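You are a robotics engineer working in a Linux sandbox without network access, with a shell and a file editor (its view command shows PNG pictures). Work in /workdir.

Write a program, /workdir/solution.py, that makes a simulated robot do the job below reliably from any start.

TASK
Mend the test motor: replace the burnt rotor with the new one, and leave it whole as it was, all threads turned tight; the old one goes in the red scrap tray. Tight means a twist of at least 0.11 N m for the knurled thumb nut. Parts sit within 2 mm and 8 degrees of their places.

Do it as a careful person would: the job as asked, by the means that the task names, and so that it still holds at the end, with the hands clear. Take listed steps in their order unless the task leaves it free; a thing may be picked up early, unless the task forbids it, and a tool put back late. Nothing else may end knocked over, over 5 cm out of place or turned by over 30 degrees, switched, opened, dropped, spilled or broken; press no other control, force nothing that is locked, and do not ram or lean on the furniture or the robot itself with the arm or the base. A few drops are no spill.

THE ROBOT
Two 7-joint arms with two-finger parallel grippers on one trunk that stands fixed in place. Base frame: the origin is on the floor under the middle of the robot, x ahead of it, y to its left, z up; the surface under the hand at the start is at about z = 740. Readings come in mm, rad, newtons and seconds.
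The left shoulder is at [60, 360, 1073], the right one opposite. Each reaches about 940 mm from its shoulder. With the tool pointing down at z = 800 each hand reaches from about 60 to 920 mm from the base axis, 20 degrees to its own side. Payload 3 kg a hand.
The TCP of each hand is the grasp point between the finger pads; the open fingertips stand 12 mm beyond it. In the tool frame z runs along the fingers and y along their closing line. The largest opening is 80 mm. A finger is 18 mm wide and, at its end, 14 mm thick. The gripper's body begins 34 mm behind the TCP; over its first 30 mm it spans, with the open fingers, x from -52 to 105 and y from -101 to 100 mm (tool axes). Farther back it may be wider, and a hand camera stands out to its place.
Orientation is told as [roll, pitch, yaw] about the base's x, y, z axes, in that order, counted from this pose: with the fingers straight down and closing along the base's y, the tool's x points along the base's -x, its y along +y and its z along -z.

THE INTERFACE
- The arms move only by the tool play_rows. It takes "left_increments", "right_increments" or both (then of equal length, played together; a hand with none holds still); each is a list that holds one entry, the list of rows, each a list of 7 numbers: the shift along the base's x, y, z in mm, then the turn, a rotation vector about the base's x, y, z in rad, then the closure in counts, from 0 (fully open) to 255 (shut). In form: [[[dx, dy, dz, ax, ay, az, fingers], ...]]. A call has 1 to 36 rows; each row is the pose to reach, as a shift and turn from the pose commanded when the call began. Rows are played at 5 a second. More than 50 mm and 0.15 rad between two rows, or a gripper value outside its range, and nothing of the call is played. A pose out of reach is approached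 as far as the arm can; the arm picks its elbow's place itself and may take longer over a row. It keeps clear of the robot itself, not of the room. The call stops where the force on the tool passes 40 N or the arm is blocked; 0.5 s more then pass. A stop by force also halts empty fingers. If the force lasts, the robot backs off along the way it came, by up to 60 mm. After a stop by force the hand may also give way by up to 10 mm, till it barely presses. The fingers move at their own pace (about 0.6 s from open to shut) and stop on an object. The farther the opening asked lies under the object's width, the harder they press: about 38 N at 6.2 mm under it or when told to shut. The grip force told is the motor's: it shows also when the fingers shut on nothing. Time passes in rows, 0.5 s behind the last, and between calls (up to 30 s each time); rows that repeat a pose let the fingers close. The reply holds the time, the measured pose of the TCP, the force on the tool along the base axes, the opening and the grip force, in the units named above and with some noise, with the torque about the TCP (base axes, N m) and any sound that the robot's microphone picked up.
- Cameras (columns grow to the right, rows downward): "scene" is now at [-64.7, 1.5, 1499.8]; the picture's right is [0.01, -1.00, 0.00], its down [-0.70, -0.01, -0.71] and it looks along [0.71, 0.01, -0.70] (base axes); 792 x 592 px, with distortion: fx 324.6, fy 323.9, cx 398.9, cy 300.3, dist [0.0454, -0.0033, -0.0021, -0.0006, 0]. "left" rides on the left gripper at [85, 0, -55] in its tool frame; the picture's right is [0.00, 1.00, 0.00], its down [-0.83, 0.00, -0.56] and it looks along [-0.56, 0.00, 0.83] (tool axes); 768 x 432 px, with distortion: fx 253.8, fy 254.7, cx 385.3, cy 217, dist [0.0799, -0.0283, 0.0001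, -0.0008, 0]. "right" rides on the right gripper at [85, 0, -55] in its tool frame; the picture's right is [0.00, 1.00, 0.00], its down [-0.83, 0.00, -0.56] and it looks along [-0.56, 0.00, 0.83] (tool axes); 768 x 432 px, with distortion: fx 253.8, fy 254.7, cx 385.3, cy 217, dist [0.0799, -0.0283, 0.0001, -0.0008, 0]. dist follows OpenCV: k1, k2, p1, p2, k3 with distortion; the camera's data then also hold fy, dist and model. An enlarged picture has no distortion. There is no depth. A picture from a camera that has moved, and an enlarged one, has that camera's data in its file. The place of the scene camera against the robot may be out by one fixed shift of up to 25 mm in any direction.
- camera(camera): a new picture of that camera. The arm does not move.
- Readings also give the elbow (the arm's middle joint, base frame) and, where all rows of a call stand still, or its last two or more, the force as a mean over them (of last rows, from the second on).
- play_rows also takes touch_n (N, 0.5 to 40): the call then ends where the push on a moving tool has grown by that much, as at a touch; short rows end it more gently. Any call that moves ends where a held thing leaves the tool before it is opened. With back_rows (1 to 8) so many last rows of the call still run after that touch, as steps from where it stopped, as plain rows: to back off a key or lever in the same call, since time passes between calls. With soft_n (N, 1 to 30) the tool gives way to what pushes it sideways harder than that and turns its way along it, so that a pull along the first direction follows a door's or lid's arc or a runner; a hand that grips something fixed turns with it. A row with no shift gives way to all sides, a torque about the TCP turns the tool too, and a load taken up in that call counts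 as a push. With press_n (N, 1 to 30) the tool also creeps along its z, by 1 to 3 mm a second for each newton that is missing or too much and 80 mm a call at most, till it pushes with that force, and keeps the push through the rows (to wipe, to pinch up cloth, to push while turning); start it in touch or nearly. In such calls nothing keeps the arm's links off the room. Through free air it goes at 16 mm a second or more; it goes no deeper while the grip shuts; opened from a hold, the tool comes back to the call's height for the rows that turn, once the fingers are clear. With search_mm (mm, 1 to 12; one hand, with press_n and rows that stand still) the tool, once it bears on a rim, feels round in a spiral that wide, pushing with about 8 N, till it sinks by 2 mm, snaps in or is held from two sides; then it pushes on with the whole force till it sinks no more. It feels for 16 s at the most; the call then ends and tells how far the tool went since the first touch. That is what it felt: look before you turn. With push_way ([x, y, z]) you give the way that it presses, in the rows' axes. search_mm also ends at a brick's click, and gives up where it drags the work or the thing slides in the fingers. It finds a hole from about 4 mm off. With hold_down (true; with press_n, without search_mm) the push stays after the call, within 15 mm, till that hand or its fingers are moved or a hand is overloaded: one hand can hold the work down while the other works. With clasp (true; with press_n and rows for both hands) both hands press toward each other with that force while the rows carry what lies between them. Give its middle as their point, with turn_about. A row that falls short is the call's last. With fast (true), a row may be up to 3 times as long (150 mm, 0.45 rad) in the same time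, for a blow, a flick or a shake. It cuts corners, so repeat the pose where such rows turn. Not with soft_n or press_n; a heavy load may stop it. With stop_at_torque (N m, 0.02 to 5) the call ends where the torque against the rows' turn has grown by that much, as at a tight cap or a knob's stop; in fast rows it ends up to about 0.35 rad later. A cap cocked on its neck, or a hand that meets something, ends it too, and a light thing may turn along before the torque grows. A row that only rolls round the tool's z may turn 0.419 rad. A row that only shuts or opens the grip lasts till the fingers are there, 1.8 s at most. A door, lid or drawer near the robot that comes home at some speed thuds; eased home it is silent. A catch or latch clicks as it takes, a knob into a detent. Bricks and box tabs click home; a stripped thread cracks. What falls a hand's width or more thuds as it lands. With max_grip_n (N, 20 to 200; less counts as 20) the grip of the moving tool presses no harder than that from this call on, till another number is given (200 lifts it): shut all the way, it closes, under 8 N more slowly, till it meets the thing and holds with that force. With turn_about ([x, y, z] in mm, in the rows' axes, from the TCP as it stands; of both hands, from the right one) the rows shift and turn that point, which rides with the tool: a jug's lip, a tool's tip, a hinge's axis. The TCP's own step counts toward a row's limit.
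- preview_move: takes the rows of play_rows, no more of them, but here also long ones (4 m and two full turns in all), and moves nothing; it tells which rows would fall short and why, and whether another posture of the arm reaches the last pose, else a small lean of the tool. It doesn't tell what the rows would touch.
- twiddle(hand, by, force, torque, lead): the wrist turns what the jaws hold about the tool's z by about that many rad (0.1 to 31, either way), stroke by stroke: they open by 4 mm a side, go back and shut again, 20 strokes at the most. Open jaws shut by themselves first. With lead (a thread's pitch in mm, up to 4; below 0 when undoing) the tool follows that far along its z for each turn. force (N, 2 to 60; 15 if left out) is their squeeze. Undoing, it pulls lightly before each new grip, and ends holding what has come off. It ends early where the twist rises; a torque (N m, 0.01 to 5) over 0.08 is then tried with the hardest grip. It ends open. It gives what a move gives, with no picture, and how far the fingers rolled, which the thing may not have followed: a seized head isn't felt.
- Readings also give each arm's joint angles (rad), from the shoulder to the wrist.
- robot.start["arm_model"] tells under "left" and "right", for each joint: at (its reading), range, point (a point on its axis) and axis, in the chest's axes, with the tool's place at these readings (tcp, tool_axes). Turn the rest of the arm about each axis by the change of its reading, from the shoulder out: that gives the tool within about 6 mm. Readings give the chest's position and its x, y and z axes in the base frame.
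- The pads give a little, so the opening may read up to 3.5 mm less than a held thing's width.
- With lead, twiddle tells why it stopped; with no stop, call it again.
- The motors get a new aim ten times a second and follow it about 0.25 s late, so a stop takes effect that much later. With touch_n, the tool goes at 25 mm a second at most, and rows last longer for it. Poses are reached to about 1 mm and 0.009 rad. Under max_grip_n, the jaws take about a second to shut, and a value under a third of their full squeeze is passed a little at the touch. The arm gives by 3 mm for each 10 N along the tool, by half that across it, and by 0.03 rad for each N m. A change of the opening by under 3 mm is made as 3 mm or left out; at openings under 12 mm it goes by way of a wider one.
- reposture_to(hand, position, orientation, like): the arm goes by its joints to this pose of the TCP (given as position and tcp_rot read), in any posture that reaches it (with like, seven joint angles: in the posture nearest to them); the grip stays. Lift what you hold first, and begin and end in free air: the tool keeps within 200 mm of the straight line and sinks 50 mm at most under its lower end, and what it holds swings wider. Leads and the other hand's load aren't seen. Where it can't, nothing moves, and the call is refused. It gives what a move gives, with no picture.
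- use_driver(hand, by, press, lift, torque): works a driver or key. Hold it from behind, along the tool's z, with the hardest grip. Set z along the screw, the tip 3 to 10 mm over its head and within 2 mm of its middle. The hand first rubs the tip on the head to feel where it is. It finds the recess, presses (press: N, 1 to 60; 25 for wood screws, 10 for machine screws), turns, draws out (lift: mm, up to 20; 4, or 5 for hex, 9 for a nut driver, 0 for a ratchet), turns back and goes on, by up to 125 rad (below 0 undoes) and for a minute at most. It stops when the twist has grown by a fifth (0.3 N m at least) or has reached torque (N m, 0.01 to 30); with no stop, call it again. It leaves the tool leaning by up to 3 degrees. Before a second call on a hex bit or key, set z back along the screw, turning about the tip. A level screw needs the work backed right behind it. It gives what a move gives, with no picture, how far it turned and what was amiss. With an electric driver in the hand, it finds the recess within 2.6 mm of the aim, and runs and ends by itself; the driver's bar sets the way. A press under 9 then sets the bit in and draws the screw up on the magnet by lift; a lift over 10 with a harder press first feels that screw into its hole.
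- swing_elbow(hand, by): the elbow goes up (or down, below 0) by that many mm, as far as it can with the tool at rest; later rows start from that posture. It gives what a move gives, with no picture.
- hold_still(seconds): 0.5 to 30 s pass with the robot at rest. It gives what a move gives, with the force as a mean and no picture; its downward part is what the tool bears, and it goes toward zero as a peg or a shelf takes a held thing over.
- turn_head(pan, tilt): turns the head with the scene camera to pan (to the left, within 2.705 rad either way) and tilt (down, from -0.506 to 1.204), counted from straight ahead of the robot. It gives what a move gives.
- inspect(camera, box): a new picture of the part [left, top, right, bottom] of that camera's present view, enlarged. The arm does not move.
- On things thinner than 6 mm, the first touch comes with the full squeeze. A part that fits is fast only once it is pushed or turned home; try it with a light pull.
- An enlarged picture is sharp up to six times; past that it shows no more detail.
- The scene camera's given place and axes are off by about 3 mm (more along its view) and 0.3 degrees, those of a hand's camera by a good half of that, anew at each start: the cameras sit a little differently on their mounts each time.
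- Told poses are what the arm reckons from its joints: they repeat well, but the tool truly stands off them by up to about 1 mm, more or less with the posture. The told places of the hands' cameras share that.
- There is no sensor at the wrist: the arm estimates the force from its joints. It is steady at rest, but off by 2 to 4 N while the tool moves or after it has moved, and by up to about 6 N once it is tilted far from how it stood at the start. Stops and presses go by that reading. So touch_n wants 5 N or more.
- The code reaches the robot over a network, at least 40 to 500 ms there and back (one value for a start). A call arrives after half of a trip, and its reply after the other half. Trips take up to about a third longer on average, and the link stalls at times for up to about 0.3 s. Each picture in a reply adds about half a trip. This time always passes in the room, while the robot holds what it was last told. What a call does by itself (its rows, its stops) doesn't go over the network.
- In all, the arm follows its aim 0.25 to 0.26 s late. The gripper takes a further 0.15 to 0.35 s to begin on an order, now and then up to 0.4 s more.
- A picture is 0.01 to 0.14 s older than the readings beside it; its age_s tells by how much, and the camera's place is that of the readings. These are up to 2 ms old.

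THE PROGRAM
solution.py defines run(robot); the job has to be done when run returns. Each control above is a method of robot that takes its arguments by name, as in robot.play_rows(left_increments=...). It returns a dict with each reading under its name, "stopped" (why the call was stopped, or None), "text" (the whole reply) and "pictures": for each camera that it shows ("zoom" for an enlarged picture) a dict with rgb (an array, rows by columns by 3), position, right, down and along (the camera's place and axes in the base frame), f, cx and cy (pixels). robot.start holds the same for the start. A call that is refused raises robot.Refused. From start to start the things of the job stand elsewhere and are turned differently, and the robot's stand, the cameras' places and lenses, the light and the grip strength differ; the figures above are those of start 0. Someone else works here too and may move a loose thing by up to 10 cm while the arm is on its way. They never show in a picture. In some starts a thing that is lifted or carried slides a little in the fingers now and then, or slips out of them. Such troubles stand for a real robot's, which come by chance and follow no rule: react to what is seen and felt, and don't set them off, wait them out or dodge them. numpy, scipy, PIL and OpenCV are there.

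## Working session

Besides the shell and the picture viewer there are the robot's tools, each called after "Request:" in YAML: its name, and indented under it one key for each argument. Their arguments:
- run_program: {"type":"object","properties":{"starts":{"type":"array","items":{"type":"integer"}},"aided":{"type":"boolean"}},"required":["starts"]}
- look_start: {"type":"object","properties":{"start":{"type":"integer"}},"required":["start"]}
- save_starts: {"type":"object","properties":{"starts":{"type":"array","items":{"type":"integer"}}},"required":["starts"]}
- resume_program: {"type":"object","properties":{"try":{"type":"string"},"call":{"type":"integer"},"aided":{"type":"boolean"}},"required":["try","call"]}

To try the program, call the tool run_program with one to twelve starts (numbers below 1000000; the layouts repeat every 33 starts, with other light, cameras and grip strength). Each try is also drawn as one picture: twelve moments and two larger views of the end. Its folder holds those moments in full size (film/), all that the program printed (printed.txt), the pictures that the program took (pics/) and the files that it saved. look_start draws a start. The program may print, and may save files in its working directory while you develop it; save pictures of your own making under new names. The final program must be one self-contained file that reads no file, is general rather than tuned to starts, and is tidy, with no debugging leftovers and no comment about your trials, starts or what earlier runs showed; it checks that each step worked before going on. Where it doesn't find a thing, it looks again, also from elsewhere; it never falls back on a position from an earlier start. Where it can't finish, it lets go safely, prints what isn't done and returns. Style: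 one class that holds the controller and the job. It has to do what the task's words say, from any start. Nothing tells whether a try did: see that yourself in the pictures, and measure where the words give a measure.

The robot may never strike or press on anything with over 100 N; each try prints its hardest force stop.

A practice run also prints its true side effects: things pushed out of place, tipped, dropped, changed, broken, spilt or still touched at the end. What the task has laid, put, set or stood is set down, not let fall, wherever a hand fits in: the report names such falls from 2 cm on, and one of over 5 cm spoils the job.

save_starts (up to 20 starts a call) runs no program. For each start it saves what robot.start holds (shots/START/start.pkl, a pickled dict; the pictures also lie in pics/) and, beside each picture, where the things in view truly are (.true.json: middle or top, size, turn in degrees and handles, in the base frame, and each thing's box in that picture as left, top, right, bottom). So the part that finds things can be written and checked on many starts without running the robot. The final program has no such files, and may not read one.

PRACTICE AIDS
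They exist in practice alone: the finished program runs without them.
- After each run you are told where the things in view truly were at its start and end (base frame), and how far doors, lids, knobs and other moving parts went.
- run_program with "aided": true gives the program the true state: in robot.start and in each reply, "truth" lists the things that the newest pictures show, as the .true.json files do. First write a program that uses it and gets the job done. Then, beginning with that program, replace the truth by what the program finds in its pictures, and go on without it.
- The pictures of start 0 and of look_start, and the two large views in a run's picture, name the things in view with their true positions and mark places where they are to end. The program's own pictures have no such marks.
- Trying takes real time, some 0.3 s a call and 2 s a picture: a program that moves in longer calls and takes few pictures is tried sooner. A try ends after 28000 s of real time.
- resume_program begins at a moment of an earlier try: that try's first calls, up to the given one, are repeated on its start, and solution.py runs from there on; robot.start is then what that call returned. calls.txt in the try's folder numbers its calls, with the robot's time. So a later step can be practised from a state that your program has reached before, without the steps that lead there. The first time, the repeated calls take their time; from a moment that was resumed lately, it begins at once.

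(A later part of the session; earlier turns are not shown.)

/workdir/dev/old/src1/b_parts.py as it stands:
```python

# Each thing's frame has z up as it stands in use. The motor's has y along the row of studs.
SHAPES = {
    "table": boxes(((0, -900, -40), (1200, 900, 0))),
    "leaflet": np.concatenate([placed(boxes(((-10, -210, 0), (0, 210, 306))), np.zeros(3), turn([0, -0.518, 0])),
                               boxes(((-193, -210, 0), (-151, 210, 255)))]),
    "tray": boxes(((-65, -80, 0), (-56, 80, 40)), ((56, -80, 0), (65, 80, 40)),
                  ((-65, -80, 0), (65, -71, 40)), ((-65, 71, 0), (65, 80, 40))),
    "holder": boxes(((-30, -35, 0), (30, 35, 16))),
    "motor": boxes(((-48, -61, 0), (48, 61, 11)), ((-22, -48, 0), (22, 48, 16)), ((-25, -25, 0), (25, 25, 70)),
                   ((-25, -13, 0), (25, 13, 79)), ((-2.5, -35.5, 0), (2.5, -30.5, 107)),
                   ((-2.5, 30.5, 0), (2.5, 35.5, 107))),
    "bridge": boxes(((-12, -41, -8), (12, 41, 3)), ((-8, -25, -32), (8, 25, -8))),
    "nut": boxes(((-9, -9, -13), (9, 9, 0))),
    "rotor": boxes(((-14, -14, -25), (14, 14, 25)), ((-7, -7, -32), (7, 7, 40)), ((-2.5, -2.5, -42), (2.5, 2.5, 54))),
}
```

```bash
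cd /workdir/dev; cat src/b_parts.py src/c_motion.py
```

```text
# ---- The things

MAT, RED, COPPER, BRASS, PALE, DARK, STEEL, PRINT, ANY = range(9)


def block(colour, low, high, R=EYE):
    """A convex piece is a colour, a lower and an upper ring of corners, and the box round them."""
    ring = [(low[0], low[1]), (high[0], low[1]), (high[0], high[1]), (low[0], high[1])]
    rings = np.array([[(*corner, z) for corner in ring] for z in (low[2], high[2])], float)
    return moved([(colour, rings, boxes((low, high))[0])], (0, 0, 0), R)


def disc(colour, low, high, radius, upper_radius=None, at=(0, 0)):
    ring = level(np.arange(20) * np.pi / 10)
    rings = np.array([ring * r * 1.008 + (*at, z) for z, r in ((low, radius), (high, upper_radius or radius))])
    return [(colour, rings, boxes((rings.min((0, 1)), rings.max((0, 1))))[0])]


def moved(pieces, p, R=EYE):
    return [(colour, rings @ R.T + p, placed(box[None], p, R)[0]) for colour, rings, box in pieces]


def paired(pieces):
    return pieces + moved(pieces, (0, 0, 0), FLIP)


def solid(pieces):
    """The faces, edges and boxes of a thing that is made of convex pieces."""
    normals, corners, ends, sides, sharp, first = [], [], [], [], [], []
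    for _, (low, high), _ in pieces:
        n, start = len(low), len(normals)
        first.append(start)
        floor = unit(np.cross(low[2] - low[0], low[1] - low[0]))
        normals += [*unit(np.cross(np.roll(low, -1, 0) - low, high - low)), floor, -floor]
        corners += [*low, low[0], high[0]]
        for i in range(n):
            ends += [(low[i - 1], low[i]), (high[i - 1], high[i]), (low[i], high[i])]
            sides += [(start + (i - 1) % n, start + other) for other in (n, n + 1, i)]
            sharp += [True, True, n == 4]
    return SimpleNamespace(normals=np.array(normals), offsets=np.multiply(normals, corners).sum(1), first=first,
                           ends=np.array(ends), sides=np.array(sides), sharp=np.array(sharp),
                           colours=np.array([piece[0] for piece in pieces]),
                           boxes=np.array([piece[2] for piece in pieces]),
                           radius=np.linalg.norm(ends, axis=-1).max())


def rotor(winding):
    return (disc(STEEL, -42, 54.3, 2.3) + disc(PALE, -31.2, -25, 5) + disc(winding, -25, -22.5, 5, 11)
            + disc(winding, -22.5, -16.3, 11, 13.3) + disc(STEEL, -16.3, 16.3, 14)
            + disc(winding, 16.3, 23.3, 13.3, 11.2) + disc(winding, 23.3, 26.2, 11.2, 5) + disc(winding, 26.2, 39.5, 7))


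def foot(shape, R):
    """How high a shape's origin stands when it rests on a flat top with these axes."""
    return -(shape.ends @ R[2]).min()


def grip(p, R, width, cost=0.0, skew=0.0):
    """The tool's pose in a part's frame as the fingers come, and once they have squared the part between them.
    Parts are fitted with the grips that cost less than 1."""
    p = np.array(p, float)
    opening = width / np.cos(skew) + 18 * abs(np.tan(skew)) + (9 if skew else 12)
    return SimpleNamespace(pose=(p, turn([skew, 0, 0]) @ R), shut=(p, R), width=width, cost=cost, opening=opening)


def pinch(point, back, azimuth, tilt, roll, width, cost, skew=0.0):
    """A grip that comes at a point from the side of the azimuth, with the TCP so far short of it."""
    R = slanted(azimuth, tilt) @ turn(UP * roll)
    return grip(point - R[:, 2] * back, R, width, cost, skew)


def usable(name, grips):
    """Those of the grips in which the part is in the way of neither hand nor fingers, the cheapest first."""
    def gap(grip):
        return box_gap(placed(hand_boxes(grip.width + 4), *grip.shut), SHAPES[name].boxes).min()

    return sorted((grip for grip in grips if gap(grip) > 0.2), key=lambda grip: grip.cost)


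# Each thing's frame has z up as it stands in use. The studs lie along the motor's y.
STUD, PITCH, THREAD = 33.0, 0.8, 4.9
STROKE = 5.2
# The height of the TCP over a tight nut's middle at which turning fingers pass over the bearing and the shaft.
TURNING = 12.0
LEAD = PITCH * STROKE / (2 * np.pi)
NUTS = ("left nut", "right nut")
BIG_THINGS = ("leaflet", "tray", "holder")
SEATS = {"burnt rotor": (0, 0, 52.3), "new rotor": (0, 0, 52.3), "bridge": (0, 0, 102),
         "left nut": (0, STUD, 108.5), "right nut": (0, -STUD, 108.5)}
LYING = turn([0, -np.pi / 2, 0])
PIECES = {
    "table": block(MAT, (0, -560, -40), (1090, 560, 0)) + block(ANY, (0, -1500, -40), (1800, 1500, -0.1)),
    "leaflet": (block(PRINT, (-3, -210, 0), (0, 210, 306), turn([0, -0.518, 0]))
                + block(PRINT, (-193, -210, 0), (-151, 210, 255))),
    "tray": (block(RED, (-65, -80, 0), (65, 80, 3))
             + paired(block(RED, (60, -80, 0), (65, 80, 40)) + block(RED, (-65, 75, 0), (65, 80, 40))
                      + block(RED, (60, -86, 35), (71, 86, 40)) + block(RED, (-71, 75, 35), (71, 86, 40)))),
    "holder": block(PALE, (-30, -35, 0), (30, 35, 16)) + disc(DARK, 15, 16.1, 3),
    "base": (block(PALE, (-47.5, -61, 0), (47.5, 61, 8))
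             + paired(block(BRASS, (16, -48, 8), (22, 48, 16)) + block(BRASS, (-22, 42, 8), (22, 48, 16)))),
    "motor": (block(PALE, (-14, -41, 8), (14, 41, 16)) + block(STEEL, (-10, -28, 16), (10, 28, 32))
              + disc(DARK, 32, 70, 25) + disc(DARK, 69, 70.1, 16)
              + paired(moved(disc(COPPER, -10.5, 10.5, 3.3), (20.5, 0, 75.5), turn([np.pi / 2, 0, 0]))
                       + disc(STEEL, 16, 99, 2.4, at=(0, STUD)) + disc(PALE, 99, 105.8, 2.5, at=(0, STUD))
                       + disc(PALE, 105.8, 107, 2.5, 1.4, (0, STUD)))),
    "bridge": (block(PALE, (-12, -41, -8), (12, 41, 0)) + disc(COPPER, 0, 3, 8) + disc(STEEL, 2, 3.1, 2.7)
               + paired(block(STEEL, (-8, 17, -32), (8, 25, -8)) + disc(STEEL, -8.1, 0.1, 3.1, at=(0, STUD)))),
    "burnt rotor": rotor(DARK),
    "new rotor": rotor(COPPER),
    **{nut: disc(BRASS, -3.5, 6.5, 8.7) + disc(BRASS, -6.5, -3.5, 5.5) + disc(ANY, -6.55, 6.55, 2.8)
       for nut in NUTS},
}
PIECES["whole"] = PIECES["base"] + PIECES["motor"] + [
    piece for name in ("bridge", *NUTS) for piece in moved(PIECES[name], SEATS[name])]
SHAPES = {name: solid(pieces) for name, pieces in PIECES.items()}
# The colour by which each thing is picked out.
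KEYS = {"leaflet": PRINT, "tray": RED, "whole": BRASS, "holder": PALE, "bridge": PALE,
        "burnt rotor": DARK, "new rotor": COPPER, **{nut: BRASS for nut in NUTS}}
# Heights over the seat at which each kind of part is clear of the motor, and is about to enter it.
LIFTS = {"nut": (25, 12), "rotor": (115, 62), "bridge": (45, 20)}
# Turns that leave each kind of part as it is.
SAME = {"nut": turn(np.outer(np.arange(24) * np.pi / 12, UP)), "rotor": turn(np.outer(np.arange(48) * np.pi / 24, UP)),
        "bridge": EYE[None]}
QUARTER, ROLLS = np.pi / 2, (0, np.pi)
GRIPS = {
    "nut": [grip((0, 0, 8.5), DOWN, 18)]
    + [pinch((0, 0, 1.5), 5, 0, tilt, roll, 18, 1) for tilt in np.arange(1, 19) * np.pi / 18 for roll in ROLLS]
    + [pinch((0, 0, 0), 5, 0, QUARTER, roll + QUARTER, 13, 3) for roll in ROLLS],
    "rotor": [grip((2, 0, 44), slanted(0, np.pi / 4), 14)] + usable("new rotor", [
        pinch((0, 0, z), 0, 0, QUARTER + tilt, roll, width, 1 + abs(z) / 15 + 4 * abs(skew) + 2 * abs(tilt), skew)
        for z, width in ((0, 28), (10, 28), (-10, 28), (39, 14), (-36, 10)) for roll in ROLLS
        for skew in (0, 0.2, -0.2, 0.4, -0.4, 0.6, -0.6) for tilt in (0, 0.25, -0.25, 0.5, -0.5, 0.8, -0.8)])
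    + [pinch((0, 0, 0.5), 20, 0, QUARTER, roll + QUARTER, 48, 13, skew) for roll in ROLLS for skew in (0, 0.2, -0.2)],
    "bridge": usable("bridge", [
        pinch((0, y, -4), 4, QUARTER, tilt, roll, 24, 3 * abs(np.sin(tilt / 2)) + abs(y) / 10)
        for y in (0, 15, -15, 28, -28) for tilt in np.arange(-7, 9) * np.pi / 8 for roll in ROLLS])
    + [pinch((0, 0, -26), 8, side, tilt, roll, 50, 2)
       for side in ROLLS for tilt in np.arange(1.1, 3.2, 0.17) for roll in ROLLS]
    + [pinch((0, 0, -2.5), 4, side + tilt, QUARTER, roll + QUARTER, 11, 3)
       for side in ROLLS for tilt in (0, 0.3, -0.3) for roll in ROLLS],
}
# The ways each kind of part lies on a flat top, each with a grip that takes it on towards the first of them.
RESTS = {"nut": [(EYE, GRIPS["nut"][0]), (LYING, pinch((0, 0, 1.5), 5, 0, 0.7, 0, 18, 1)),
                 (DOWN, pinch((0, 0, 1.5), 5, 0, 2.27, 0, 18, 1))],
         "rotor": [(LYING, GRIPS["rotor"][0])],
         "bridge": [(EYE, GRIPS["bridge"][0])]
         + [(turn([0, -1.43 * np.cos(side), 0]), pinch((0, 0, -26), 8, side, 1.1, np.pi, 50, 2)) for side in ROLLS]
         + [(DOWN, pinch((0, 0, -26), 8, 0, 2.63, np.pi, 50, 2))]}
# How far each kind of part may lean when it is let go, and still falls into its rest.
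LEANS = {"nut": (0, 0.35, -0.35), "rotor": (0, 0.3, 0.5), "bridge": (0, 0.2, -0.2)}


def kind(name):
    return name.split()[-1]


def squared(name, pose):
    """A part's pose as seen, less what can't be seen well: a slight lean, and a round part's roll."""
    p, R = pose
    axis = UP * np.sign(R[2, 2]) if abs(R[2, 2]) > 0.99 else R[:, 2]
    if kind(name) == "bridge":
        return p, turn(swing(R[:, 2], axis)) @ R
    x = unit(UP - axis * axis[2] + [1e-6, 0, 0])
    return p, np.column_stack([x, np.cross(axis, x), axis])


def leaned(name, poses):
    """The poses in which a part may be let go to come to rest in one of the given ones."""
    return [(p + UP * (foot(SHAPES[name], R @ tip) - foot(SHAPES[name], R)), R @ tip)
            for tip in turn(np.outer(LEANS[kind(name)], [0, 1, 0])) for p, R in poses]


class MotorRepair:
    def __init__(self, robot):
        self.robot = robot
        self.state = robot.start
        self.arms = {hand: self.arm_model(hand) for hand in HANDS}
        self.cameras = {hand: self.camera_model(hand) for hand in HANDS}
        self.aim = {hand: self.pose(hand) for hand in HANDS}
        self.free_moves = {hand: 1 for hand in HANDS}
        self.opening = {hand: 50.0 for hand in HANDS}
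        self.held = {hand: None for hand in HANDS}
        self.working = HANDS[0]
        self.things = {"table": (UP * TABLE, EYE)}
        self.missing = {name: (AHEAD, EYE) for name in ("leaflet", "tray", "whole", "holder", "new rotor")}
        self.laid = set()
        self.failed = []

    # ---- The arms' model

    def arm_model(self, hand):
        told = self.robot.start["arm_model"][hand]
        chest, axes = np.array(self.state["chest position"]), np.array(self.state["chest axes"])
        arm = {"at": np.array(told["at"]), "range": np.array(told["range"]),
               "point": told["point"] @ axes + chest, "axis": unit(told["axis"] @ axes),
               "tcp": told["tcp"] @ axes + chest, "tool": (told["tool_axes"] @ axes).T}
        arm["middle"] = arm["range"][6].mean()
        R, t = self.chain(arm, np.zeros(7))
        balls = R[5] @ arm["point"][5] + t[5] + LINKS[:, 1:4] * [1, -SIDE[hand], 1]
        arm["balls"] = np.einsum("kji,kj->ki", R[LINKS[:, 0]], balls - t[LINKS[:, 0]])
        return arm

    @staticmethod
    def chain(arm, q):
        """How each link has turned and shifted from the model's posture at the joint angles q."""
        steps = turn((arm["axis"] * (q - arm["at"])[..., None]).reshape(-1, 3)).reshape(*q.shape, 3, 3)
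        R, t = [EYE], [np.zeros(3)]
        for i in range(7):
            R.append(R[-1] @ steps[..., i, :, :])
            t.append(t[-1] + (R[-2] - R[-1]) @ arm["point"][i])
        return np.stack(R[1:], -3), np.stack(t[1:], -2)

    def balls(self, hand, q):
        R, t = self.chain(self.arms[hand], q)
        link = LINKS[:, 0]
        return np.einsum("...kij,kj->...ki", R[..., link, :, :], self.arms[hand]["balls"]) + t[..., link, :]

    def miss(self, hand, q, p, R):
        """The way from the tool to the pose (in m and rad) and what each joint does to the tool."""
        arm = self.arms[hand]
        turns, shifts = self.chain(arm, q)
        last = turns[..., 6, :, :]
        tcp = last @ arm["tcp"] + shifts[..., 6, :]
        axes = np.einsum("...kij,kj->...ki", turns, arm["axis"])
        points = np.einsum("...kij,kj->...ki", turns, arm["point"]) + shifts
        error = np.concatenate([(p - tcp) / 1000, rotvec(R @ (last @ arm["tool"]).swapaxes(-1, -2))], -1)
        return error, np.concatenate([np.cross(axes, tcp[..., None, :] - points) / 1000, axes], -1)

    @staticmethod
    def joint_step(error, effect):
        step = (effect @ np.linalg.solve(effect.swapaxes(-1, -2) @ effect + 1e-5 * np.eye(6), error[..., None]))[..., 0]
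        return step * 0.3 / np.maximum(np.abs(step).max(-1, keepdims=True), 0.3)

    def joint_room(self, hand, q):
        """How far the posture is from a joint's end, a stretched elbow and a straight wrist."""
        low, high = self.arms[hand]["range"].T
        return np.minimum(np.minimum(q - low, high - q).min(-1), np.minimum(q[..., 3] - 0.55, q[..., 5] - 0.25))

    def postures(self, hand, p, R):
        """Joint angles with the elbow up for many poses, and their joint room (below 0: out of reach)."""
        arm = self.arms[hand]
        q = np.tile([0, 0.6, 0, 1.5, 0, 1.0, 0], (len(p), 1))
        out = p - arm["point"][0]
        q[:, 0] = np.arctan2(out[:, 1], out[:, 0]) * arm["axis"][0, 2]
        error, effect = self.miss(hand, q, p, R)
        q[:, 6] = (error[:, 3:] * effect[:, 6, 3:]).sum(1)
        for _ in range(25):
            error, effect = self.miss(hand, q, p, R)
            effect[:, 2] = 0
            q += self.joint_step(error, effect)
            q[:, 3] = np.maximum(q[:, 3], 0.55)
        q[:, 6] = arm["middle"] + wrap(q[:, 6] - arm["middle"])
        return q, np.where(np.abs(error).max(1) < 5e-4, self.joint_room(hand, q), -1.0)

    def trace(self, hand, q, poses):
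        """The joint angles that the robot will take along the poses, or None where it can't follow."""
        path = []
        for p, R in poses:
            for _ in range(3):
                error, effect = self.miss(hand, q, p, R)
                q = q + self.joint_step(error, effect)
            if np.abs(error).max() > 2e-3 or self.joint_room(hand, q) < -0.02:
                return None
            path.append(q)

    # ---- Clearance

    def scene(self, *skip):
        return [(SHAPES[name], *pose) for name, pose in self.things.items() if name not in skip]

    def obstacles(self, *skip):
        return np.concatenate([placed(shape.boxes, p, R) for shape, p, R in self.scene(*skip)])

    def arm_boxes(self, hand):
        balls = list(zip(self.balls(hand, self.joints(hand)), LINKS[:, 4]))[2::2]
        return np.concatenate([placed(hand_boxes(80), *self.pose(hand)),
                               boxes(*[(middle - radius, middle + radius) for middle, radius in balls])])

    def arm_gap(self, hand, q, around):
        """The arm's least gap in each posture; it counts a third, as the arm's shape is less sure."""
        return (point_gap(self.balls(hand, q), around).min(-1) - LINKS[:, 4]).min(-1) / 3

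    @staticmethod
    def tool_gap(shape, p, R, around, bonus=0.0):
        """The least gap of boxes that ride with the tool at each pose; one to what lies wholly beneath gets the bonus."""
        near = around[point_gap(p, around).min(0) < 200]
        if not len(near):
            return np.full(len(p), 99.0)
        shape = placed(shape, p, R)
        beneath = heights(near)[1] < heights(shape)[0][..., None] - 1
        return (box_gap(shape, near) + bonus * beneath).min((1, 2))

    def rate(self, hand, poses, opening, *skip, least=0.0):
        """A mark for each of the tool's poses, about the clearance in mm, and the wrist's angle there."""
        p, R = poses
        marks, wrists, around = np.full(len(p), -99.0), np.zeros(len(p)), self.obstacles(*skip)
        for i in range(0, len(p), 200):
            gaps = self.tool_gap(hand_boxes(opening), p[i:i + 200], R[i:i + 200], around, 10.0)
            ok = np.flatnonzero(gaps > least)
            if len(ok):
                q, room = self.postures(hand, p[i + ok], R[i + ok])
                reach = np.minimum(self.arm_gap(hand, q, around), 50 * room)
                marks[i + ok], wrists[i + ok] = np.where(reach > 1, np.minimum(gaps[ok], reach), -99), q[:, 6]
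        return marks, wrists

    def rate_with_ways(self, hand, poses, opening, *skip, least=0.0):
        """Like rate, but for the ways to each pose as well, along the tool and from above."""
        marks, wrists = self.rate(hand, poses, opening, *skip, least=least)
        ok = np.flatnonzero(marks > least)
        tools = poses[0][ok], poses[1][ok]
        ways = [np.concatenate(parts) for parts in zip(backed(tools, 25), backed(tools, 50), raised(tools, 40))]
        marks[ok] = np.minimum(marks[ok], self.rate(hand, ways, opening, *skip, least=least)[0].reshape(3, -1).min(0))
        return marks, wrists

    # ---- Moving

    def call(self, control, **arguments):
        self.state = getattr(self.robot, control)(**arguments)
        return self.state["stopped"]

    def pose(self, hand):
        return (np.array(self.state[hand + "_position"], float),
                Rotation.from_euler("xyz", self.state[hand + "_tcp_rot"]).as_matrix() @ DOWN)

    def joints(self, hand):
        return np.array(self.state[hand + "_joint angles"], float)

    def width(self, hand):
        return self.state[hand + "_gripper_width"]

    def row(self, hand, shift=(0, 0, 0), spin=(0, 0, 0)):
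        return [*map(float, shift), *map(float, spin), float(np.clip((80 - self.opening[hand]) * 255 / 80, 0, 255))]

    def reset_aim(self, hand):
        self.aim[hand], self.free_moves[hand] = self.pose(hand), 1

    def rows(self, hand, rows, **options):
        """Plays rows and keeps track of the pose commanded, which the measured one scatters round."""
        p, R = self.aim[hand]
        p, R = p + rows[-1][:3], turn(rows[-1][3:6]) @ R
        stopped = self.call("play_rows", **{hand + "_increments": [rows]}, **options)
        at, axes = self.pose(hand)
        if stopped or "press_n" in options or np.linalg.norm(at - p) > 2:
            self.reset_aim(hand)
        else:
            share = max(1 / self.free_moves[hand], 0.2)
            self.aim[hand] = p + share * (at - p), turn(share * rotvec(axes @ R.T)) @ R
            self.free_moves[hand] += 1
        load = self.held[hand]
        if load and (self.width(hand) < load.width / 2 or "left the tool" in (stopped or "")):
            self.held[hand] = None
            self.lose(load.name, compose((at, axes), inverse(load.pose)), "has slipped from the fingers")
        return stopped

    def play(self, hand, poses, **options):
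        """Goes through the poses. A stop is a fault, unless a touch was reckoned with."""
        for i in range(0, len(poses), 21):
            at, axes = self.aim[hand]
            stopped = self.rows(hand, [self.row(hand, p - at, rotvec(R @ axes.T)) for p, R in poses[i:i + 21]], **options)
            if stopped and "touch_n" in options:
                return
            if stopped:
                self.missing.update({name: self.things[name] for name in BIG_THINGS if name in self.things})
                raise RuntimeError("the %s arm was stopped: %s" % (hand, stopped))

    def move(self, hand, pose, step=40.0, **options):
        self.play(hand, line(self.aim[hand], pose, step=step), **options)

    def feel(self, hand, pose, step=3.0):
        """Goes slowly to a pose, but no farther than a touch; returns the distance left."""
        self.move(hand, pose, step, touch_n=10)
        return apart(self.pose(hand), pose)[0]

    def jaws(self, hand, opening):
        self.opening[hand] = opening
        self.rows(hand, [self.row(hand)])

    def route(self, hand, goal):
        """The lowest way to the pose that is clear of everything, or None."""
        start, q, load = self.aim[hand], self.joints(hand), self.held[hand]
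        shape, step = hand_boxes(max(self.opening[hand], self.width(hand))), 25.0 if load else 40.0
        if load:
            shape = np.concatenate([shape, placed(SHAPES[load.name].boxes, *inverse(load.pose))])
        around = np.concatenate([self.obstacles(), self.arm_boxes(HANDS[hand == "left"])])
        best, best_gap = None, 0.0
        lowest = max(start[0][2], goal[0][2])
        above = [TABLE + height for height in (70, 110, 145, 190, 240, 330, 400) if TABLE + height > lowest + 10]
        for height in [None, lowest] + above:
            for laps in (0, 1, -1):
                if height is None:
                    poses = line(start, goal, laps, step)
                else:
                    up, over = ((np.append(p[:2], height), R) for p, R in (start, goal))
                    poses = line(start, up, 0, step) + line(up, over, laps, step) + line(over, goal, 0, step)
                path = self.trace(hand, q, poses)
                if path is None:
                    continue
                gaps = np.minimum(self.arm_gap(hand, np.vstack([q, path]), around),
                                  self.tool_gap(shape, *stacked([start] + poses), around))
                gap = gaps.min() - min(gaps[0], gaps[-1], 15.0) + 15.0 if gaps[1:].min() >= min(gaps[0] - 0.5, 0) else -1.0
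                if gap >= 14:
                    return poses
                if gap > best_gap:
                    best, best_gap = poses, gap
                break
        return best

    def travel(self, hand, *goals):
        """Goes through free air to the first of the poses that it finds a way to, and returns its number."""
        for _ in range(2):
            if abs(self.joints(hand)[2]) > 0.35:
                self.call("swing_elbow", hand=hand, by=300)
            for number, goal in enumerate(goals[:6]):
                poses = self.route(hand, goal)
                if poses:
                    self.play(hand, poses)
                    return number
            self.play(hand, self.route(hand, REST_POSE[hand]) or line(self.aim[hand], raised(self.aim[hand], 40)))
        raise RuntimeError("the %s arm finds no clear way" % hand)

    def take_turn(self, hand):
        """Gets the other arm out of the way."""
        other, self.working = HANDS[hand == "left"], hand
        if apart(self.aim[other], REST_POSE[other])[0] > 20:
            self.travel(other, REST_POSE[other])
```

```bash
cd /workdir/dev; cat src/b_sight.py src/d_look.py
```

```text
# ---- Pictures

def optics(picture):
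    """The camera's data of a picture, with pixel centres at whole numbers."""
    return SimpleNamespace(place=np.array(picture["position"], float),
                           axes=np.array([picture["right"], picture["down"], picture["along"]], float),
                           focal=np.array([picture["f"], picture.get("fy", picture["f"])]),
                           middle=np.array([picture["cx"], picture["cy"]]) - 0.5,
                           dist=picture.get("dist", (0, 0)), size=np.array(picture["rgb"].shape[1::-1]))


def mounted(view, pose):
    """The same view with its camera at a pose."""
    return SimpleNamespace(**{**vars(view), "place": pose[0], "axes": pose[1].T})


def project(view, points):
    """The pixels of points, and their depths."""
    seen = (points - view.place) @ view.axes.T
    depth = seen[..., 2]
    flat = seen[..., :2] / np.maximum(depth, 1.0)[..., None]
    square = np.minimum((flat ** 2).sum(-1, keepdims=True), 2.5)
    return flat * (1 + view.dist[0] * square + view.dist[1] * square ** 2) * view.focal + view.middle, depth


def rays(view, pixels):
    """The ways from the camera through pixels, per unit of depth."""
    bent = (pixels - view.middle) / view.focal
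    flat = bent
    for _ in range(4):
        square = np.minimum((flat ** 2).sum(-1, keepdims=True), 2.5)
        flat = bent / (1 + view.dist[0] * square + view.dist[1] * square ** 2)
    return flat @ view.axes[:2] + view.axes[2]


def cast(origin, ways, scene):
    """For each ray the depth, the colour and the number of the first (shape, p, R) of the scene that it meets."""
    depth, colour, which = np.full(len(ways), np.inf), np.full(len(ways), ANY), np.full(len(ways), -1)
    for number, (shape, p, R) in enumerate(scene):
        near = np.flatnonzero(np.linalg.norm(np.cross(unit(ways), p - origin), axis=1) < shape.radius)
        normals = shape.normals @ R.T
        slope = ways[near] @ normals.T + 1e-12
        reach = (shape.offsets - normals @ (origin - p)) / slope
        enter = np.maximum.reduceat(np.where(slope < 0, reach, -np.inf), shape.first, 1)
        leave = np.minimum.reduceat(np.where(slope > 0, reach, np.inf), shape.first, 1)
        enter[(enter > leave) | (enter < 0)] = np.inf
        nearer = enter.min(1) < depth[near]
        near, enter = near[nearer], enter[nearer]
        depth[near], colour[near], which[near] = enter.min(1), shape.colours[enter.argmin(1)], number
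    return depth, colour, which


def outline(view, shape, p, R, spacing):
    """Points about so far apart on the shape's edges that face the camera, and the edges' ways."""
    facing = (shape.normals @ (R.T @ (view.place - p)) > shape.offsets)[shape.sides]
    a, b = (shape.ends[(facing[:, 0] != facing[:, 1]) | facing[:, 0] & shape.sharp] @ R.T + p).swapaxes(0, 1)
    ends = np.cumsum(np.linalg.norm(b - a, axis=1))
    along = np.arange(spacing / 2, ends[-1], spacing)
    edge = np.searchsorted(ends, along)
    way = unit(b - a)[edge]
    return b[edge] - way * (ends[edge] - along)[:, None], way


def ramp(value, none, full):
    return np.clip((value - none) / (full - none), 0, 1)


def tones(rgb):
    """Warmth, greenness and brightness; a colour cast shifts each by a constant."""
    red, green, blue = np.log(rgb + 6.0).transpose(2, 0, 1)
    return np.dstack([red - blue, green - (red + blue) / 2, (red + green + blue) / 3])


def mat_tones(view):
    """The tones of the bench mat, from a view in which it fills most of the bench ahead."""
    ways = rays(view, np.stack(np.meshgrid(*(np.arange(0, n, 4) for n in view.size)), -1))
    on_top = view.place + ways * (TABLE - view.place[2]) / ways[..., 2:]
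    return np.median(tones(view.rgb)[::4, ::4][(np.abs(on_top[..., :2] - (850, 0)) < (200, 500)).all(-1)], 0)


def colour_shares(rgb, mat):
    """How well each pixel goes with each colour, from 0 to 1, given the tones of the bench mat."""
    warmth, green, bright = (tones(rgb) - mat).transpose(2, 0, 1)
    thing, strong = ramp(warmth, 0.18, 0.36), ramp(warmth, 0.7, 1.0)
    hue = green / np.maximum(warmth - 0.5, 0.3)
    red, grey = ramp(hue, -0.2, -0.4), thing * (1 - strong)
    glare = ramp(rgb[..., 0], 235, 250) * ramp(rgb[..., 1] - rgb[..., 2], 8, 20)
    return np.dstack([1 - thing, strong * red, strong * (1 - red) * ramp(hue, 0.24, 0.17),
                      np.maximum(ramp(warmth, 0.5, 0.75) * ramp(hue, 0.12, 0.2), glare), grey * ramp(bright, -0.5, -0.1),
                      grey * ramp(bright, 0.3, -0.1), grey, thing, np.ones_like(grey)]).astype(np.float32)


def inside(view, pixels, depth, margin=0):
    return (depth > 20) & (pixels >= margin).all(-1) & (pixels <= view.size - 1 - margin).all(-1)


def nearest(view, pixels):
    """The row and the column of each point in the picture."""
    column, row = np.moveaxis(np.clip(pixels + 0.5, 0, view.size - 1).astype(int), -1, 0)
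    return row, column


def backdrop(view, scene, stride=3):
    """The depth at each pixel if only the scene were there, and how well the picture goes with that."""
    grid = np.stack(np.meshgrid(*(np.arange(n)[1::stride] for n in view.size)), -1)
    depth, colour, which = cast(view.place, rays(view, grid.reshape(-1, 2)), scene + view.own)
    depth[(which < 0) | (which >= len(scene))] = 0
    rows, columns = (np.minimum(np.arange(n) // stride, m - 1) for n, m in zip(view.size[::-1], grid.shape))
    depth, colour = (a.reshape(grid.shape[:2])[rows][:, columns] for a in (depth, colour))
    return depth, np.take_along_axis(view.shares, colour[..., None], 2)[..., 0]


def skin(shape, R, rng, count):
    """Points on what shows of a shape's lowest 120 mm from above and in front, and their colours."""
    points, colours = [], []
    corners = shape.ends.reshape(-1, 3) @ R.T
    for eye in (level(np.arange(6) * np.pi / 3) * 0.8 + UP) * 2000:
        ways = unit(rng.uniform(corners.min(0), corners.max(0), (3 * count, 3)) - eye)
        depth, colour, which = cast(eye, ways, [(shape, np.zeros(3), R)])
        points.append(eye + ways[which == 0] * depth[which == 0, None])
        colours.append(colour[which == 0])
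    points, colours = np.concatenate(points), np.concatenate(colours)
    order = rng.permutation(np.flatnonzero((points[:, 2] < 120) & (points[:, 0] > -100)))[:count]
    return points[order], colours[order]


def search(views, scene, shape, key, rests, allowed, free):
    """Likely poses of a shape, best first. Trials start from the rests (a height and axes, turned about the
    vertical) at pixels of the key colour that the scene doesn't account for; free ones may then rise and tip."""
    rng = np.random.default_rng(0)
    behind = [backdrop(view, scene) for view in views]
    spread = np.array([1, 1, free, free, free, 1]) * np.repeat([shape.radius / 2, 1], 3)

    def evidence(p, R, points, colours):
        world = p[:, None] + points @ R.swapaxes(1, 2)
        weight, total = np.where(colours == key, 2.0, 1.0), 0.0
        for view, (far, explained) in zip(views, behind):
            pixels, depth = project(view, world)
            at = nearest(view, pixels)
            gain = 1.7 * view.shares[(*at, colours)] - 0.7 - explained[at]
            total = total + (gain * (inside(view, pixels, depth) & (depth < far[at] + 5))) @ weight
        return np.where(allowed(p, R), total / weight.sum() / len(views), -9.0)

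    found = []
    for height, rest in rests:
        points, colours = skin(shape, rest, rng, 500 if shape.radius > 200 else 150)
        p, R = np.zeros((0, 3)), np.zeros((0, 3, 3))
        for view, (far, explained) in zip(views, behind):
            seeds = np.argwhere((view.shares[..., key] - explained > 0.5) & (far > 0))[:, ::-1]
            if len(seeds) and key in colours:
                count = 6000 // len(views)
                ways, yaws = rays(view, rng.choice(seeds, count)), turn(rng.uniform(-np.pi, np.pi, (count, 1)) * UP)
                spots = (yaws @ rng.choice(points[colours == key], count)[..., None])[..., 0]
                places = view.place + ways * ((height + spots[:, 2] - view.place[2]) / ways[:, 2])[:, None] - spots
                keep = allowed(places, yaws)
                p, R = np.concatenate([p, places[keep]]), np.concatenate([R, yaws[keep]])
        marks = evidence(p, R, points, colours)
        for _ in range(3):
            if not len(p) or marks.max() < -0.5:
                break
            at, axes = p[marks.argmax()], R[marks.argmax()]
            marks[(np.linalg.norm(p - at, axis=1) < shape.radius) & (R[:, :, 0] @ axes[:, 0] > 0.7)] = -9
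            for size in 0.25 * 0.8 ** np.arange(12):
                steps = np.vstack([np.zeros(6), size * spread * rng.normal(size=(80, 6))])
                near_p, near_R = at + steps[:, :3], turn(steps[:, 3:]) @ axes
                gains = evidence(near_p, near_R, points, colours)
                at, axes = near_p[gains.argmax()], near_R[gains.argmax()]
            found.append((gains.max(), (at, axes @ rest)))
    return [pose for mark, pose in sorted(found, key=lambda entry: -entry[0])[:5] if mark > 0]


def edges(view, scene, shape, p, R, reach):
    """Looks for the shape's edges within reach of their places. For each point it returns how a change of pose
    moves it, how far off the edge is, how clear that edge is, and whether two colours should meet there."""
    scale = max(np.linalg.norm(p - view.place), 50) / view.focal[0]
    points, ways = outline(view, shape, p, R, max(3 * scale, shape.radius / 80))
    pixels, depth = project(view, points)
    scene = scene + view.own + [(shape, p, R)]
    keep = np.flatnonzero(inside(view, pixels, depth, 4))
    keep = keep[cast(view.place, (points[keep] - view.place) / depth[keep, None], scene)[0] > depth[keep] - 0.3]
    if not len(keep):
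        return np.zeros((0, 6)), *np.zeros((3, 0))
    points, ways, pixels = points[keep], ways[keep], pixels[keep]
    across = unit((project(view, points + 0.1 * ways)[0] - pixels + 1e-9) @ [[0, 1], [-1, 0]])
    slope = np.stack([((project(view, points + 0.1 * axis)[0] - pixels) * across).sum(1) * 10 for axis in EYE], 1)
    pitch = 1 / np.linalg.norm(slope, axis=1)
    colours = [cast(view.place, rays(view, pixels + side * across), scene)[1] for side in (-1.5, 1.5)]
    steps = np.arange(-int(reach / scale) - 5, int(reach / scale) + 6)
    lines = pixels[:, None] + steps[:, None] * across[:, None]
    rgb = cv2.remap(view.rgb, lines.astype(np.float32), None, cv2.INTER_LINEAR, borderMode=cv2.BORDER_REPLICATE)
    first, second = (view.shares[(*nearest(view, lines), colour[:, None])] for colour in colours)
    contrast = np.linalg.norm(rgb[:, 2:] - rgb[:, :-2], axis=-1)[:, 1:-1] / np.sqrt(rgb.sum(-1) + 30)[:, 2:-2]
    index = np.arange(len(points))
    agrees = first[:, :-4] * second[:, 4:]
    best = (np.sqrt(contrast) * (agrees + 0.15) * np.exp(-(steps[2:-2] / steps[-1]) ** 2))[:, 1:-1].argmax(1) + 1
    for _ in range(2):
        best = np.clip(best + contrast[index[:, None], best[:, None] + [-1, 0, 1]].argmax(1) - 1, 1, len(steps) - 6)
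    before, peak, after = contrast[index[:, None], best[:, None] + [-1, 0, 1]].T
    off = steps[best + 2] + np.clip((after - before) / np.maximum(4 * peak - 2 * before - 2 * after, 1e-6), -1, 1)
    clear = ramp(peak, 0.15, 0.8) * (peak >= np.maximum(before, after)) * (0.8 * agrees[index, best] + 0.2)
    return (np.c_[slope, np.cross(points - p, slope)] * pitch[:, None], off * pitch, clear,
            (colours[0] != colours[1]).astype(float))


def fit(views, scene, shape, pose, spread, reach=4.0, axes=EYE):
    """Fits a shape to the edges in the views; spread is the doubt in the pose's shift and turn, by these axes.
    Returns the pose and the share of its outline that was found."""
    p, R = pose
    axes = np.kron(np.eye(2), axes)
    trust = axes / np.square(spread) @ axes.T
    pixel = min(np.linalg.norm(p - view.place) / view.focal[0] for view in views)
    for reach in reach * np.array([1, 0.6, 0.3, 0.15]):
        effect, off, clear, border = map(np.concatenate, zip(*(edges(view, scene, shape, p, R, reach) for view in views)))
        weight = clear * (0.4 + 0.6 * border) * 30 / max(len(off), 150) / max(pixel, 0.2) ** 2
        step, strayed = np.zeros(6), np.r_[p - pose[0], rotvec(R @ pose[1].T)]
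        for width in max(reach, 2 * pixel) * np.array([1, 0.7, 0.5, 0.4]):
            rows = effect.T * weight / (1 + ((off - effect @ step) / width) ** 2) ** 2
            step = np.linalg.solve(rows @ effect + trust, rows @ off - trust @ strayed)
        p, R = p + step[:3], turn(step[3:]) @ R
    found = clear * (np.abs(off - effect @ step) < 0.5 + 1.5 * pixel)
    share = 0.5 + 0.5 * border
    return (p, R), found @ share / max(share.sum(), 15)


def pad_shape(opening):
    """The sides of the pads and their backing that face the hand's camera."""
    return solid([piece for side in (-1, 1) for colour, inner, outer in ((DARK, 0, 9.4), (PALE, 9.4, 14.2))
                  for low, high in [sorted((side * (opening / 2 + inner), side * (opening / 2 + outer)))]
                  for piece in block(colour, (8.9, low, -6), (9, high, 8.9))])


def finger_shape(opening):
    return solid(paired(block(DARK, (-9, opening / 2, -6), (9, opening / 2 + 14.5, 10))
                        + block(PALE, (-11, opening / 2, -60), (11, 75, -6))))

    # ---- Looking

    def camera_model(self, hand):
        lens = optics(self.state["pictures"][hand])
        mount = compose(inverse(self.pose(hand)), (lens.place, lens.axes.T))
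        return SimpleNamespace(lens=lens, told=mount, mount=mount, mat=None)

    def picture(self, hand, point=None, size=0.0):
        """A view from the hand's camera: all that it sees, or a field of that size round a point."""
        camera, load = self.cameras[hand], self.held[hand]
        if point is None:
            picture = self.robot.camera(camera=hand)["pictures"][hand]
        else:
            lens = mounted(camera.lens, compose(self.pose(hand), camera.mount))
            pixel, depth = project(lens, point)
            half = np.clip(lens.focal[1] * size / 2 / max(depth, 50), 36, lens.size[1] / 2)
            pixel = np.clip(pixel, half, lens.size - half)
            box = [*map(float, pixel - half), *map(float, pixel + half)]
            picture = self.robot.inspect(camera=hand, box=box)["pictures"]["zoom"]
        view = optics(picture)
        view.tool = compose((view.place, view.axes.T), inverse(camera.told))
        view = mounted(view, compose(view.tool, camera.mount))
        view.own = [(finger_shape(self.width(hand)), *view.tool)]
        if load:
            view.own.append((SHAPES[load.name], *compose(view.tool, inverse(load.pose))))
        view.rgb = cv2.GaussianBlur(picture["rgb"].astype(np.float32), (0, 0), 0.8)
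        if camera.mat is None:
            camera.mat = mat_tones(view)
        view.shares = colour_shares(view.rgb, camera.mat)
        return view

    def survey(self):
        """A view of the bench from each hand. The first time, each camera's true mount is found from the pads."""
        for hand in sorted(HANDS, key=lambda hand: SIDE[hand] * self.aim[hand][0][1]):
            self.travel(hand, SURVEY_POSE[hand])
        views = []
        for hand, camera in self.cameras.items():
            first, view = camera.mat is None, self.picture(hand)
            if first:
                close = self.picture(hand, view.tool[0], 60)
                close.own = []
                tool, quality = fit([close], [], pad_shape(self.width(hand)), close.tool, [2] * 3 + [0.003] * 3, 5)
                if quality > 0.15:
                    camera.mount = compose(inverse(tool), (close.place, close.axes.T))
            views.append(mounted(view, compose(view.tool, camera.mount)))
        return views

    def lookout(self, point, height, views=()):
        """Takes a hand to where it sees the point from so high, and from a side that the views don't show."""
        poses = [backed((point, slanted(azimuth, tilt)), height / np.cos(tilt))
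                 for tilt in (0, -0.35, 0.35, -0.7) for azimuth in np.arange(12) * np.pi / 6]
        eyes = compose(stacked(poses), self.cameras[self.working].mount)[0]
        fresh = np.min([np.full(len(eyes), 150)] + [np.linalg.norm(eyes - view.place, axis=1) for view in views], 0)
        worth = fresh / 30 + 8 * (cast(point + UP * 5, eyes - point, self.scene())[0] > 1) + 8 * unit(eyes - point)[:, 2]
        choices = []
        for hand in HANDS:
            marks, wrists = self.rate(hand, stacked(poses), 50)
            gains = np.minimum(marks, 12) + worth + 2 * (hand == self.working) - np.abs(wrists - self.joints(hand)[6]) / 3
            choices += [(gains[number], hand, number) for number in np.flatnonzero(marks > 4)]
        if not choices:
            return None
        hand = max(choices)[1]
        self.take_turn(hand)
        self.travel(hand, *[poses[number] for _, which, number in sorted(choices, reverse=True) if which == hand])
        return hand

    def settled(self, name, pose):
        """The pose nearest to the given one in which a part lies flat on what is under it."""
        p, R = squared(name, pose)
        rest = max((rest for rest, _ in RESTS[kind(name)]), key=lambda rest: rest[2] @ R[2])
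        R = turn(swing(R @ rest[2], UP)) @ R
        depth = cast(p + UP * 6, -UP[None], self.scene(name))[0][0]
        return raised((p, R), 6 - min(depth, p[2] + 6 - TABLE) + foot(SHAPES[name], R))

    def spot(self, name, views, near=AHEAD, within=600):
        """Poses near a place at which a thing may lie, each with how well it fits the views; the best first."""
        shape, scene, around = SHAPES[name], self.scene(name), self.obstacles(name)

        def allowed(p, R):
            if name == "leaflet":
                return (np.abs(p[:, 0] - 600) < 150) & (np.abs(p[:, 1]) < 400) & (R[:, 0, 0] > 0.8)
            on_motor = name in SEATS and np.linalg.norm((p - self.things["motor"][0])[:, :2], axis=1) < 70
            return ((np.abs(p[:, :2] - (780, 0)) < (300, 540)).all(1) & ((p[:, 2] < TABLE + 55) | on_motor)
                    & (np.linalg.norm((p - near)[:, :2], axis=1) < within))

        def sunk(pose):
            pieces = placed(shape.boxes, *pose)
            return (point_gap(pieces[:, 0], around).min(1) < pieces[:, 1].min(1) - 5).any()

        if name not in SEATS:
            found = [fit(views, scene, shape, pose, (10, 10, 0.5, 0.003, 0.003, 0.2), np.clip(shape.radius / 8, 4, 20))
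                     for pose in search(views, scene, shape, KEYS[name], [(TABLE, EYE)], allowed, 0)]
            return sorted(found, key=lambda result: -result[1])
        rests = [(TABLE + top + foot(shape, R), R) for R, _ in RESTS[kind(name)] for top in (0, 12, 70, 102)]
        poses = search(views, scene, shape, KEYS[name], rests, allowed, 0.5)
        if kind(name) != "bridge":
            poses += [(p, R @ DOWN) for p, R in poses]
        found = []
        for pose in poses:
            loose, quality = fit(views, scene, shape, pose, (10, 10, 5, 0.15, 0.15, 0.2), 6)
            flat, flat_quality = fit(views, scene, shape, self.settled(name, loose), (10, 10, 0.5, 0.02, 0.02, 0.2), 4)
            propped = box_gap(placed(shape.boxes, *loose), self.obstacles(name, "table")).min() < 3
            pose, quality = (loose, quality - 0.05) if propped and quality - 0.05 > flat_quality else (flat, flat_quality)
            found.append((pose, quality / (1 + sunk(pose))))
        if allowed(self.seat(name)[0][None], None)[0]:
            found.append(fit(views, scene, shape, raised(self.seat(name), 3), (2, 2, 5, 0.1, 0.1, 0.05), 6))
        return sorted(found, key=lambda result: -result[1])

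    def find(self, name, views):
        """Looks for a missing thing in the views, then in new ones from ever farther round its last place.
        What seems to be a part is looked at from close by before it is believed."""
        last, radius, checked = self.missing[name][0], SHAPES[name].radius, []
        for shift in [(0, 0)] * 4 + [(0, 220), (0, -220), (130, 0), (-90, 130), (-90, -130), (0, 400), (0, -400)]:
            found = self.spot(name, views[-3:]) if len(views) > 1 else []
            if found and name in SEATS:
                place = max(found, key=lambda result: result[1] - np.linalg.norm(result[0][0] - last) / 2000
                            - sum(0.3 for old in checked if np.linalg.norm(result[0][0] - old) < radius))[0][0]
                checked.append(place)
                hand = self.lookout(place, 100, views[-2:])
                close = [self.picture(hand, place, 2 * radius + 50)] if hand else []
                found = self.spot(name, close + views[-2:], place, radius + 20)
            if found and found[0][1] > 0.4:
                return found[0][0]
            point = np.clip(last + (*shift, 0), (620, -420, TABLE), (900, 420, TABLE))
            hand = self.lookout(point, 200 if name in SEATS else 340, views)
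            if hand:
                views.append(self.picture(hand))
        raise RuntimeError("the %s is nowhere to be seen" % name)

    def find_missing(self):
        views = [] if set(self.missing) <= set(SEATS) else self.survey()
        for name in list(self.missing):
            p, R = self.find(name, views)
            before = self.missing.pop(name)[1]
            if name in ("bridge", "whole") and np.trace(before.T @ R @ FLIP) > np.trace(before.T @ R):
                R = R @ FLIP
            if name == "whole":
                self.things.update(base=(p, R), motor=(p, R))
                self.working = "left" if p[1] > 0 else "right"
                self.things.update({part: self.seat(part) for part in SEATS if part != "new rotor"})
            else:
                self.things[name] = squared(name, (p, R)) if name in SEATS else (p, R)

    def lose(self, name, pose, why="is not where it was"):
        self.things.pop(name, None)
        self.missing[name] = pose
        raise RuntimeError("the %s %s" % (name, why))

    def seat(self, name):
        return compose(self.things["motor"], (np.array(SEATS[name], float), EYE))

    def height(self, name):
        """How high a part stands over its seat; infinite unless it is on the motor and in line with the seat."""
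        if name not in self.things:
            return np.inf
        p, R = compose(inverse(self.seat(name)), self.things[name])
        return p[2] if np.hypot(*p[:2]) < 5 and R[2, 2] > 0.98 else np.inf

    def see_motor(self, view, *skip):
        """Fits the motor, which is a little loose on its base, and moves the parts on it along."""
        old = self.things["motor"]
        parts = {name: compose(inverse(old), self.things[name]) for name in SEATS if self.height(name) < np.inf}
        sure = [name for name in parts if name not in skip]
        shape = solid(PIECES["motor"] + [piece for name in sure for piece in moved(PIECES[name], *parts[name])])
        guess = np.append(old[0][:2], TABLE), turn(swing(old[1][:, 2], UP)) @ old[1]
        pose, quality = fit([view], self.scene("motor", *sure), shape, guess, (2, 2, 1, 0.001, 0.001, 0.03))
        if quality > 0.25:
            self.things.update({name: compose(pose, at) for name, at in parts.items()}, motor=pose)

    def look(self, hand, name):
        """Sees where a part stands now, and returns how far that is from where it was thought to be."""
        before, shape = self.things[name], SHAPES[name]
        if self.height(name) < np.inf:
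            view = self.picture(hand, raised(self.things["motor"], 90)[0], 115)
            self.see_motor(view, name)
            spread = (0.3, 0.3, 3, 0.01, 0.01, 0.01)
        else:
            view = self.picture(hand, before[0], 2 * shape.radius + 30)
            spread = (5, 5, 1, 0.04, 0.04, 0.2)
        pose, quality = fit([view], self.scene(name), shape, self.things[name], spread, 6)
        if quality < 0.35:
            self.lose(name, before)
        self.things[name] = squared(name, pose)
        return np.linalg.norm(pose[0] - before[0]) + apart(pose, before)[1] * shape.radius

    def see_load(self, hand, view):
        """Sees how the held part sits in the fingers; returns whether it could be made out."""
        load = self.held[hand]
        shape, *guess = view.own.pop()
        pose, quality = fit([view], self.scene(), shape, guess, (1, 0.3, 2, 0.01, 0.08, 0.01), 6, view.tool[1])
        if quality > 0.3:
            load.pose = compose(inverse(pose), view.tool)
        view.own.append((shape, *compose(view.tool, inverse(load.pose))))
        return quality > 0.3

    def look_at_load(self, hand):
        load = self.held[hand]
        middle = compose(self.aim[hand], inverse(load.pose))[0]
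        return self.see_load(hand, self.picture(hand, middle, 2 * SHAPES[load.name].radius + 30))
```

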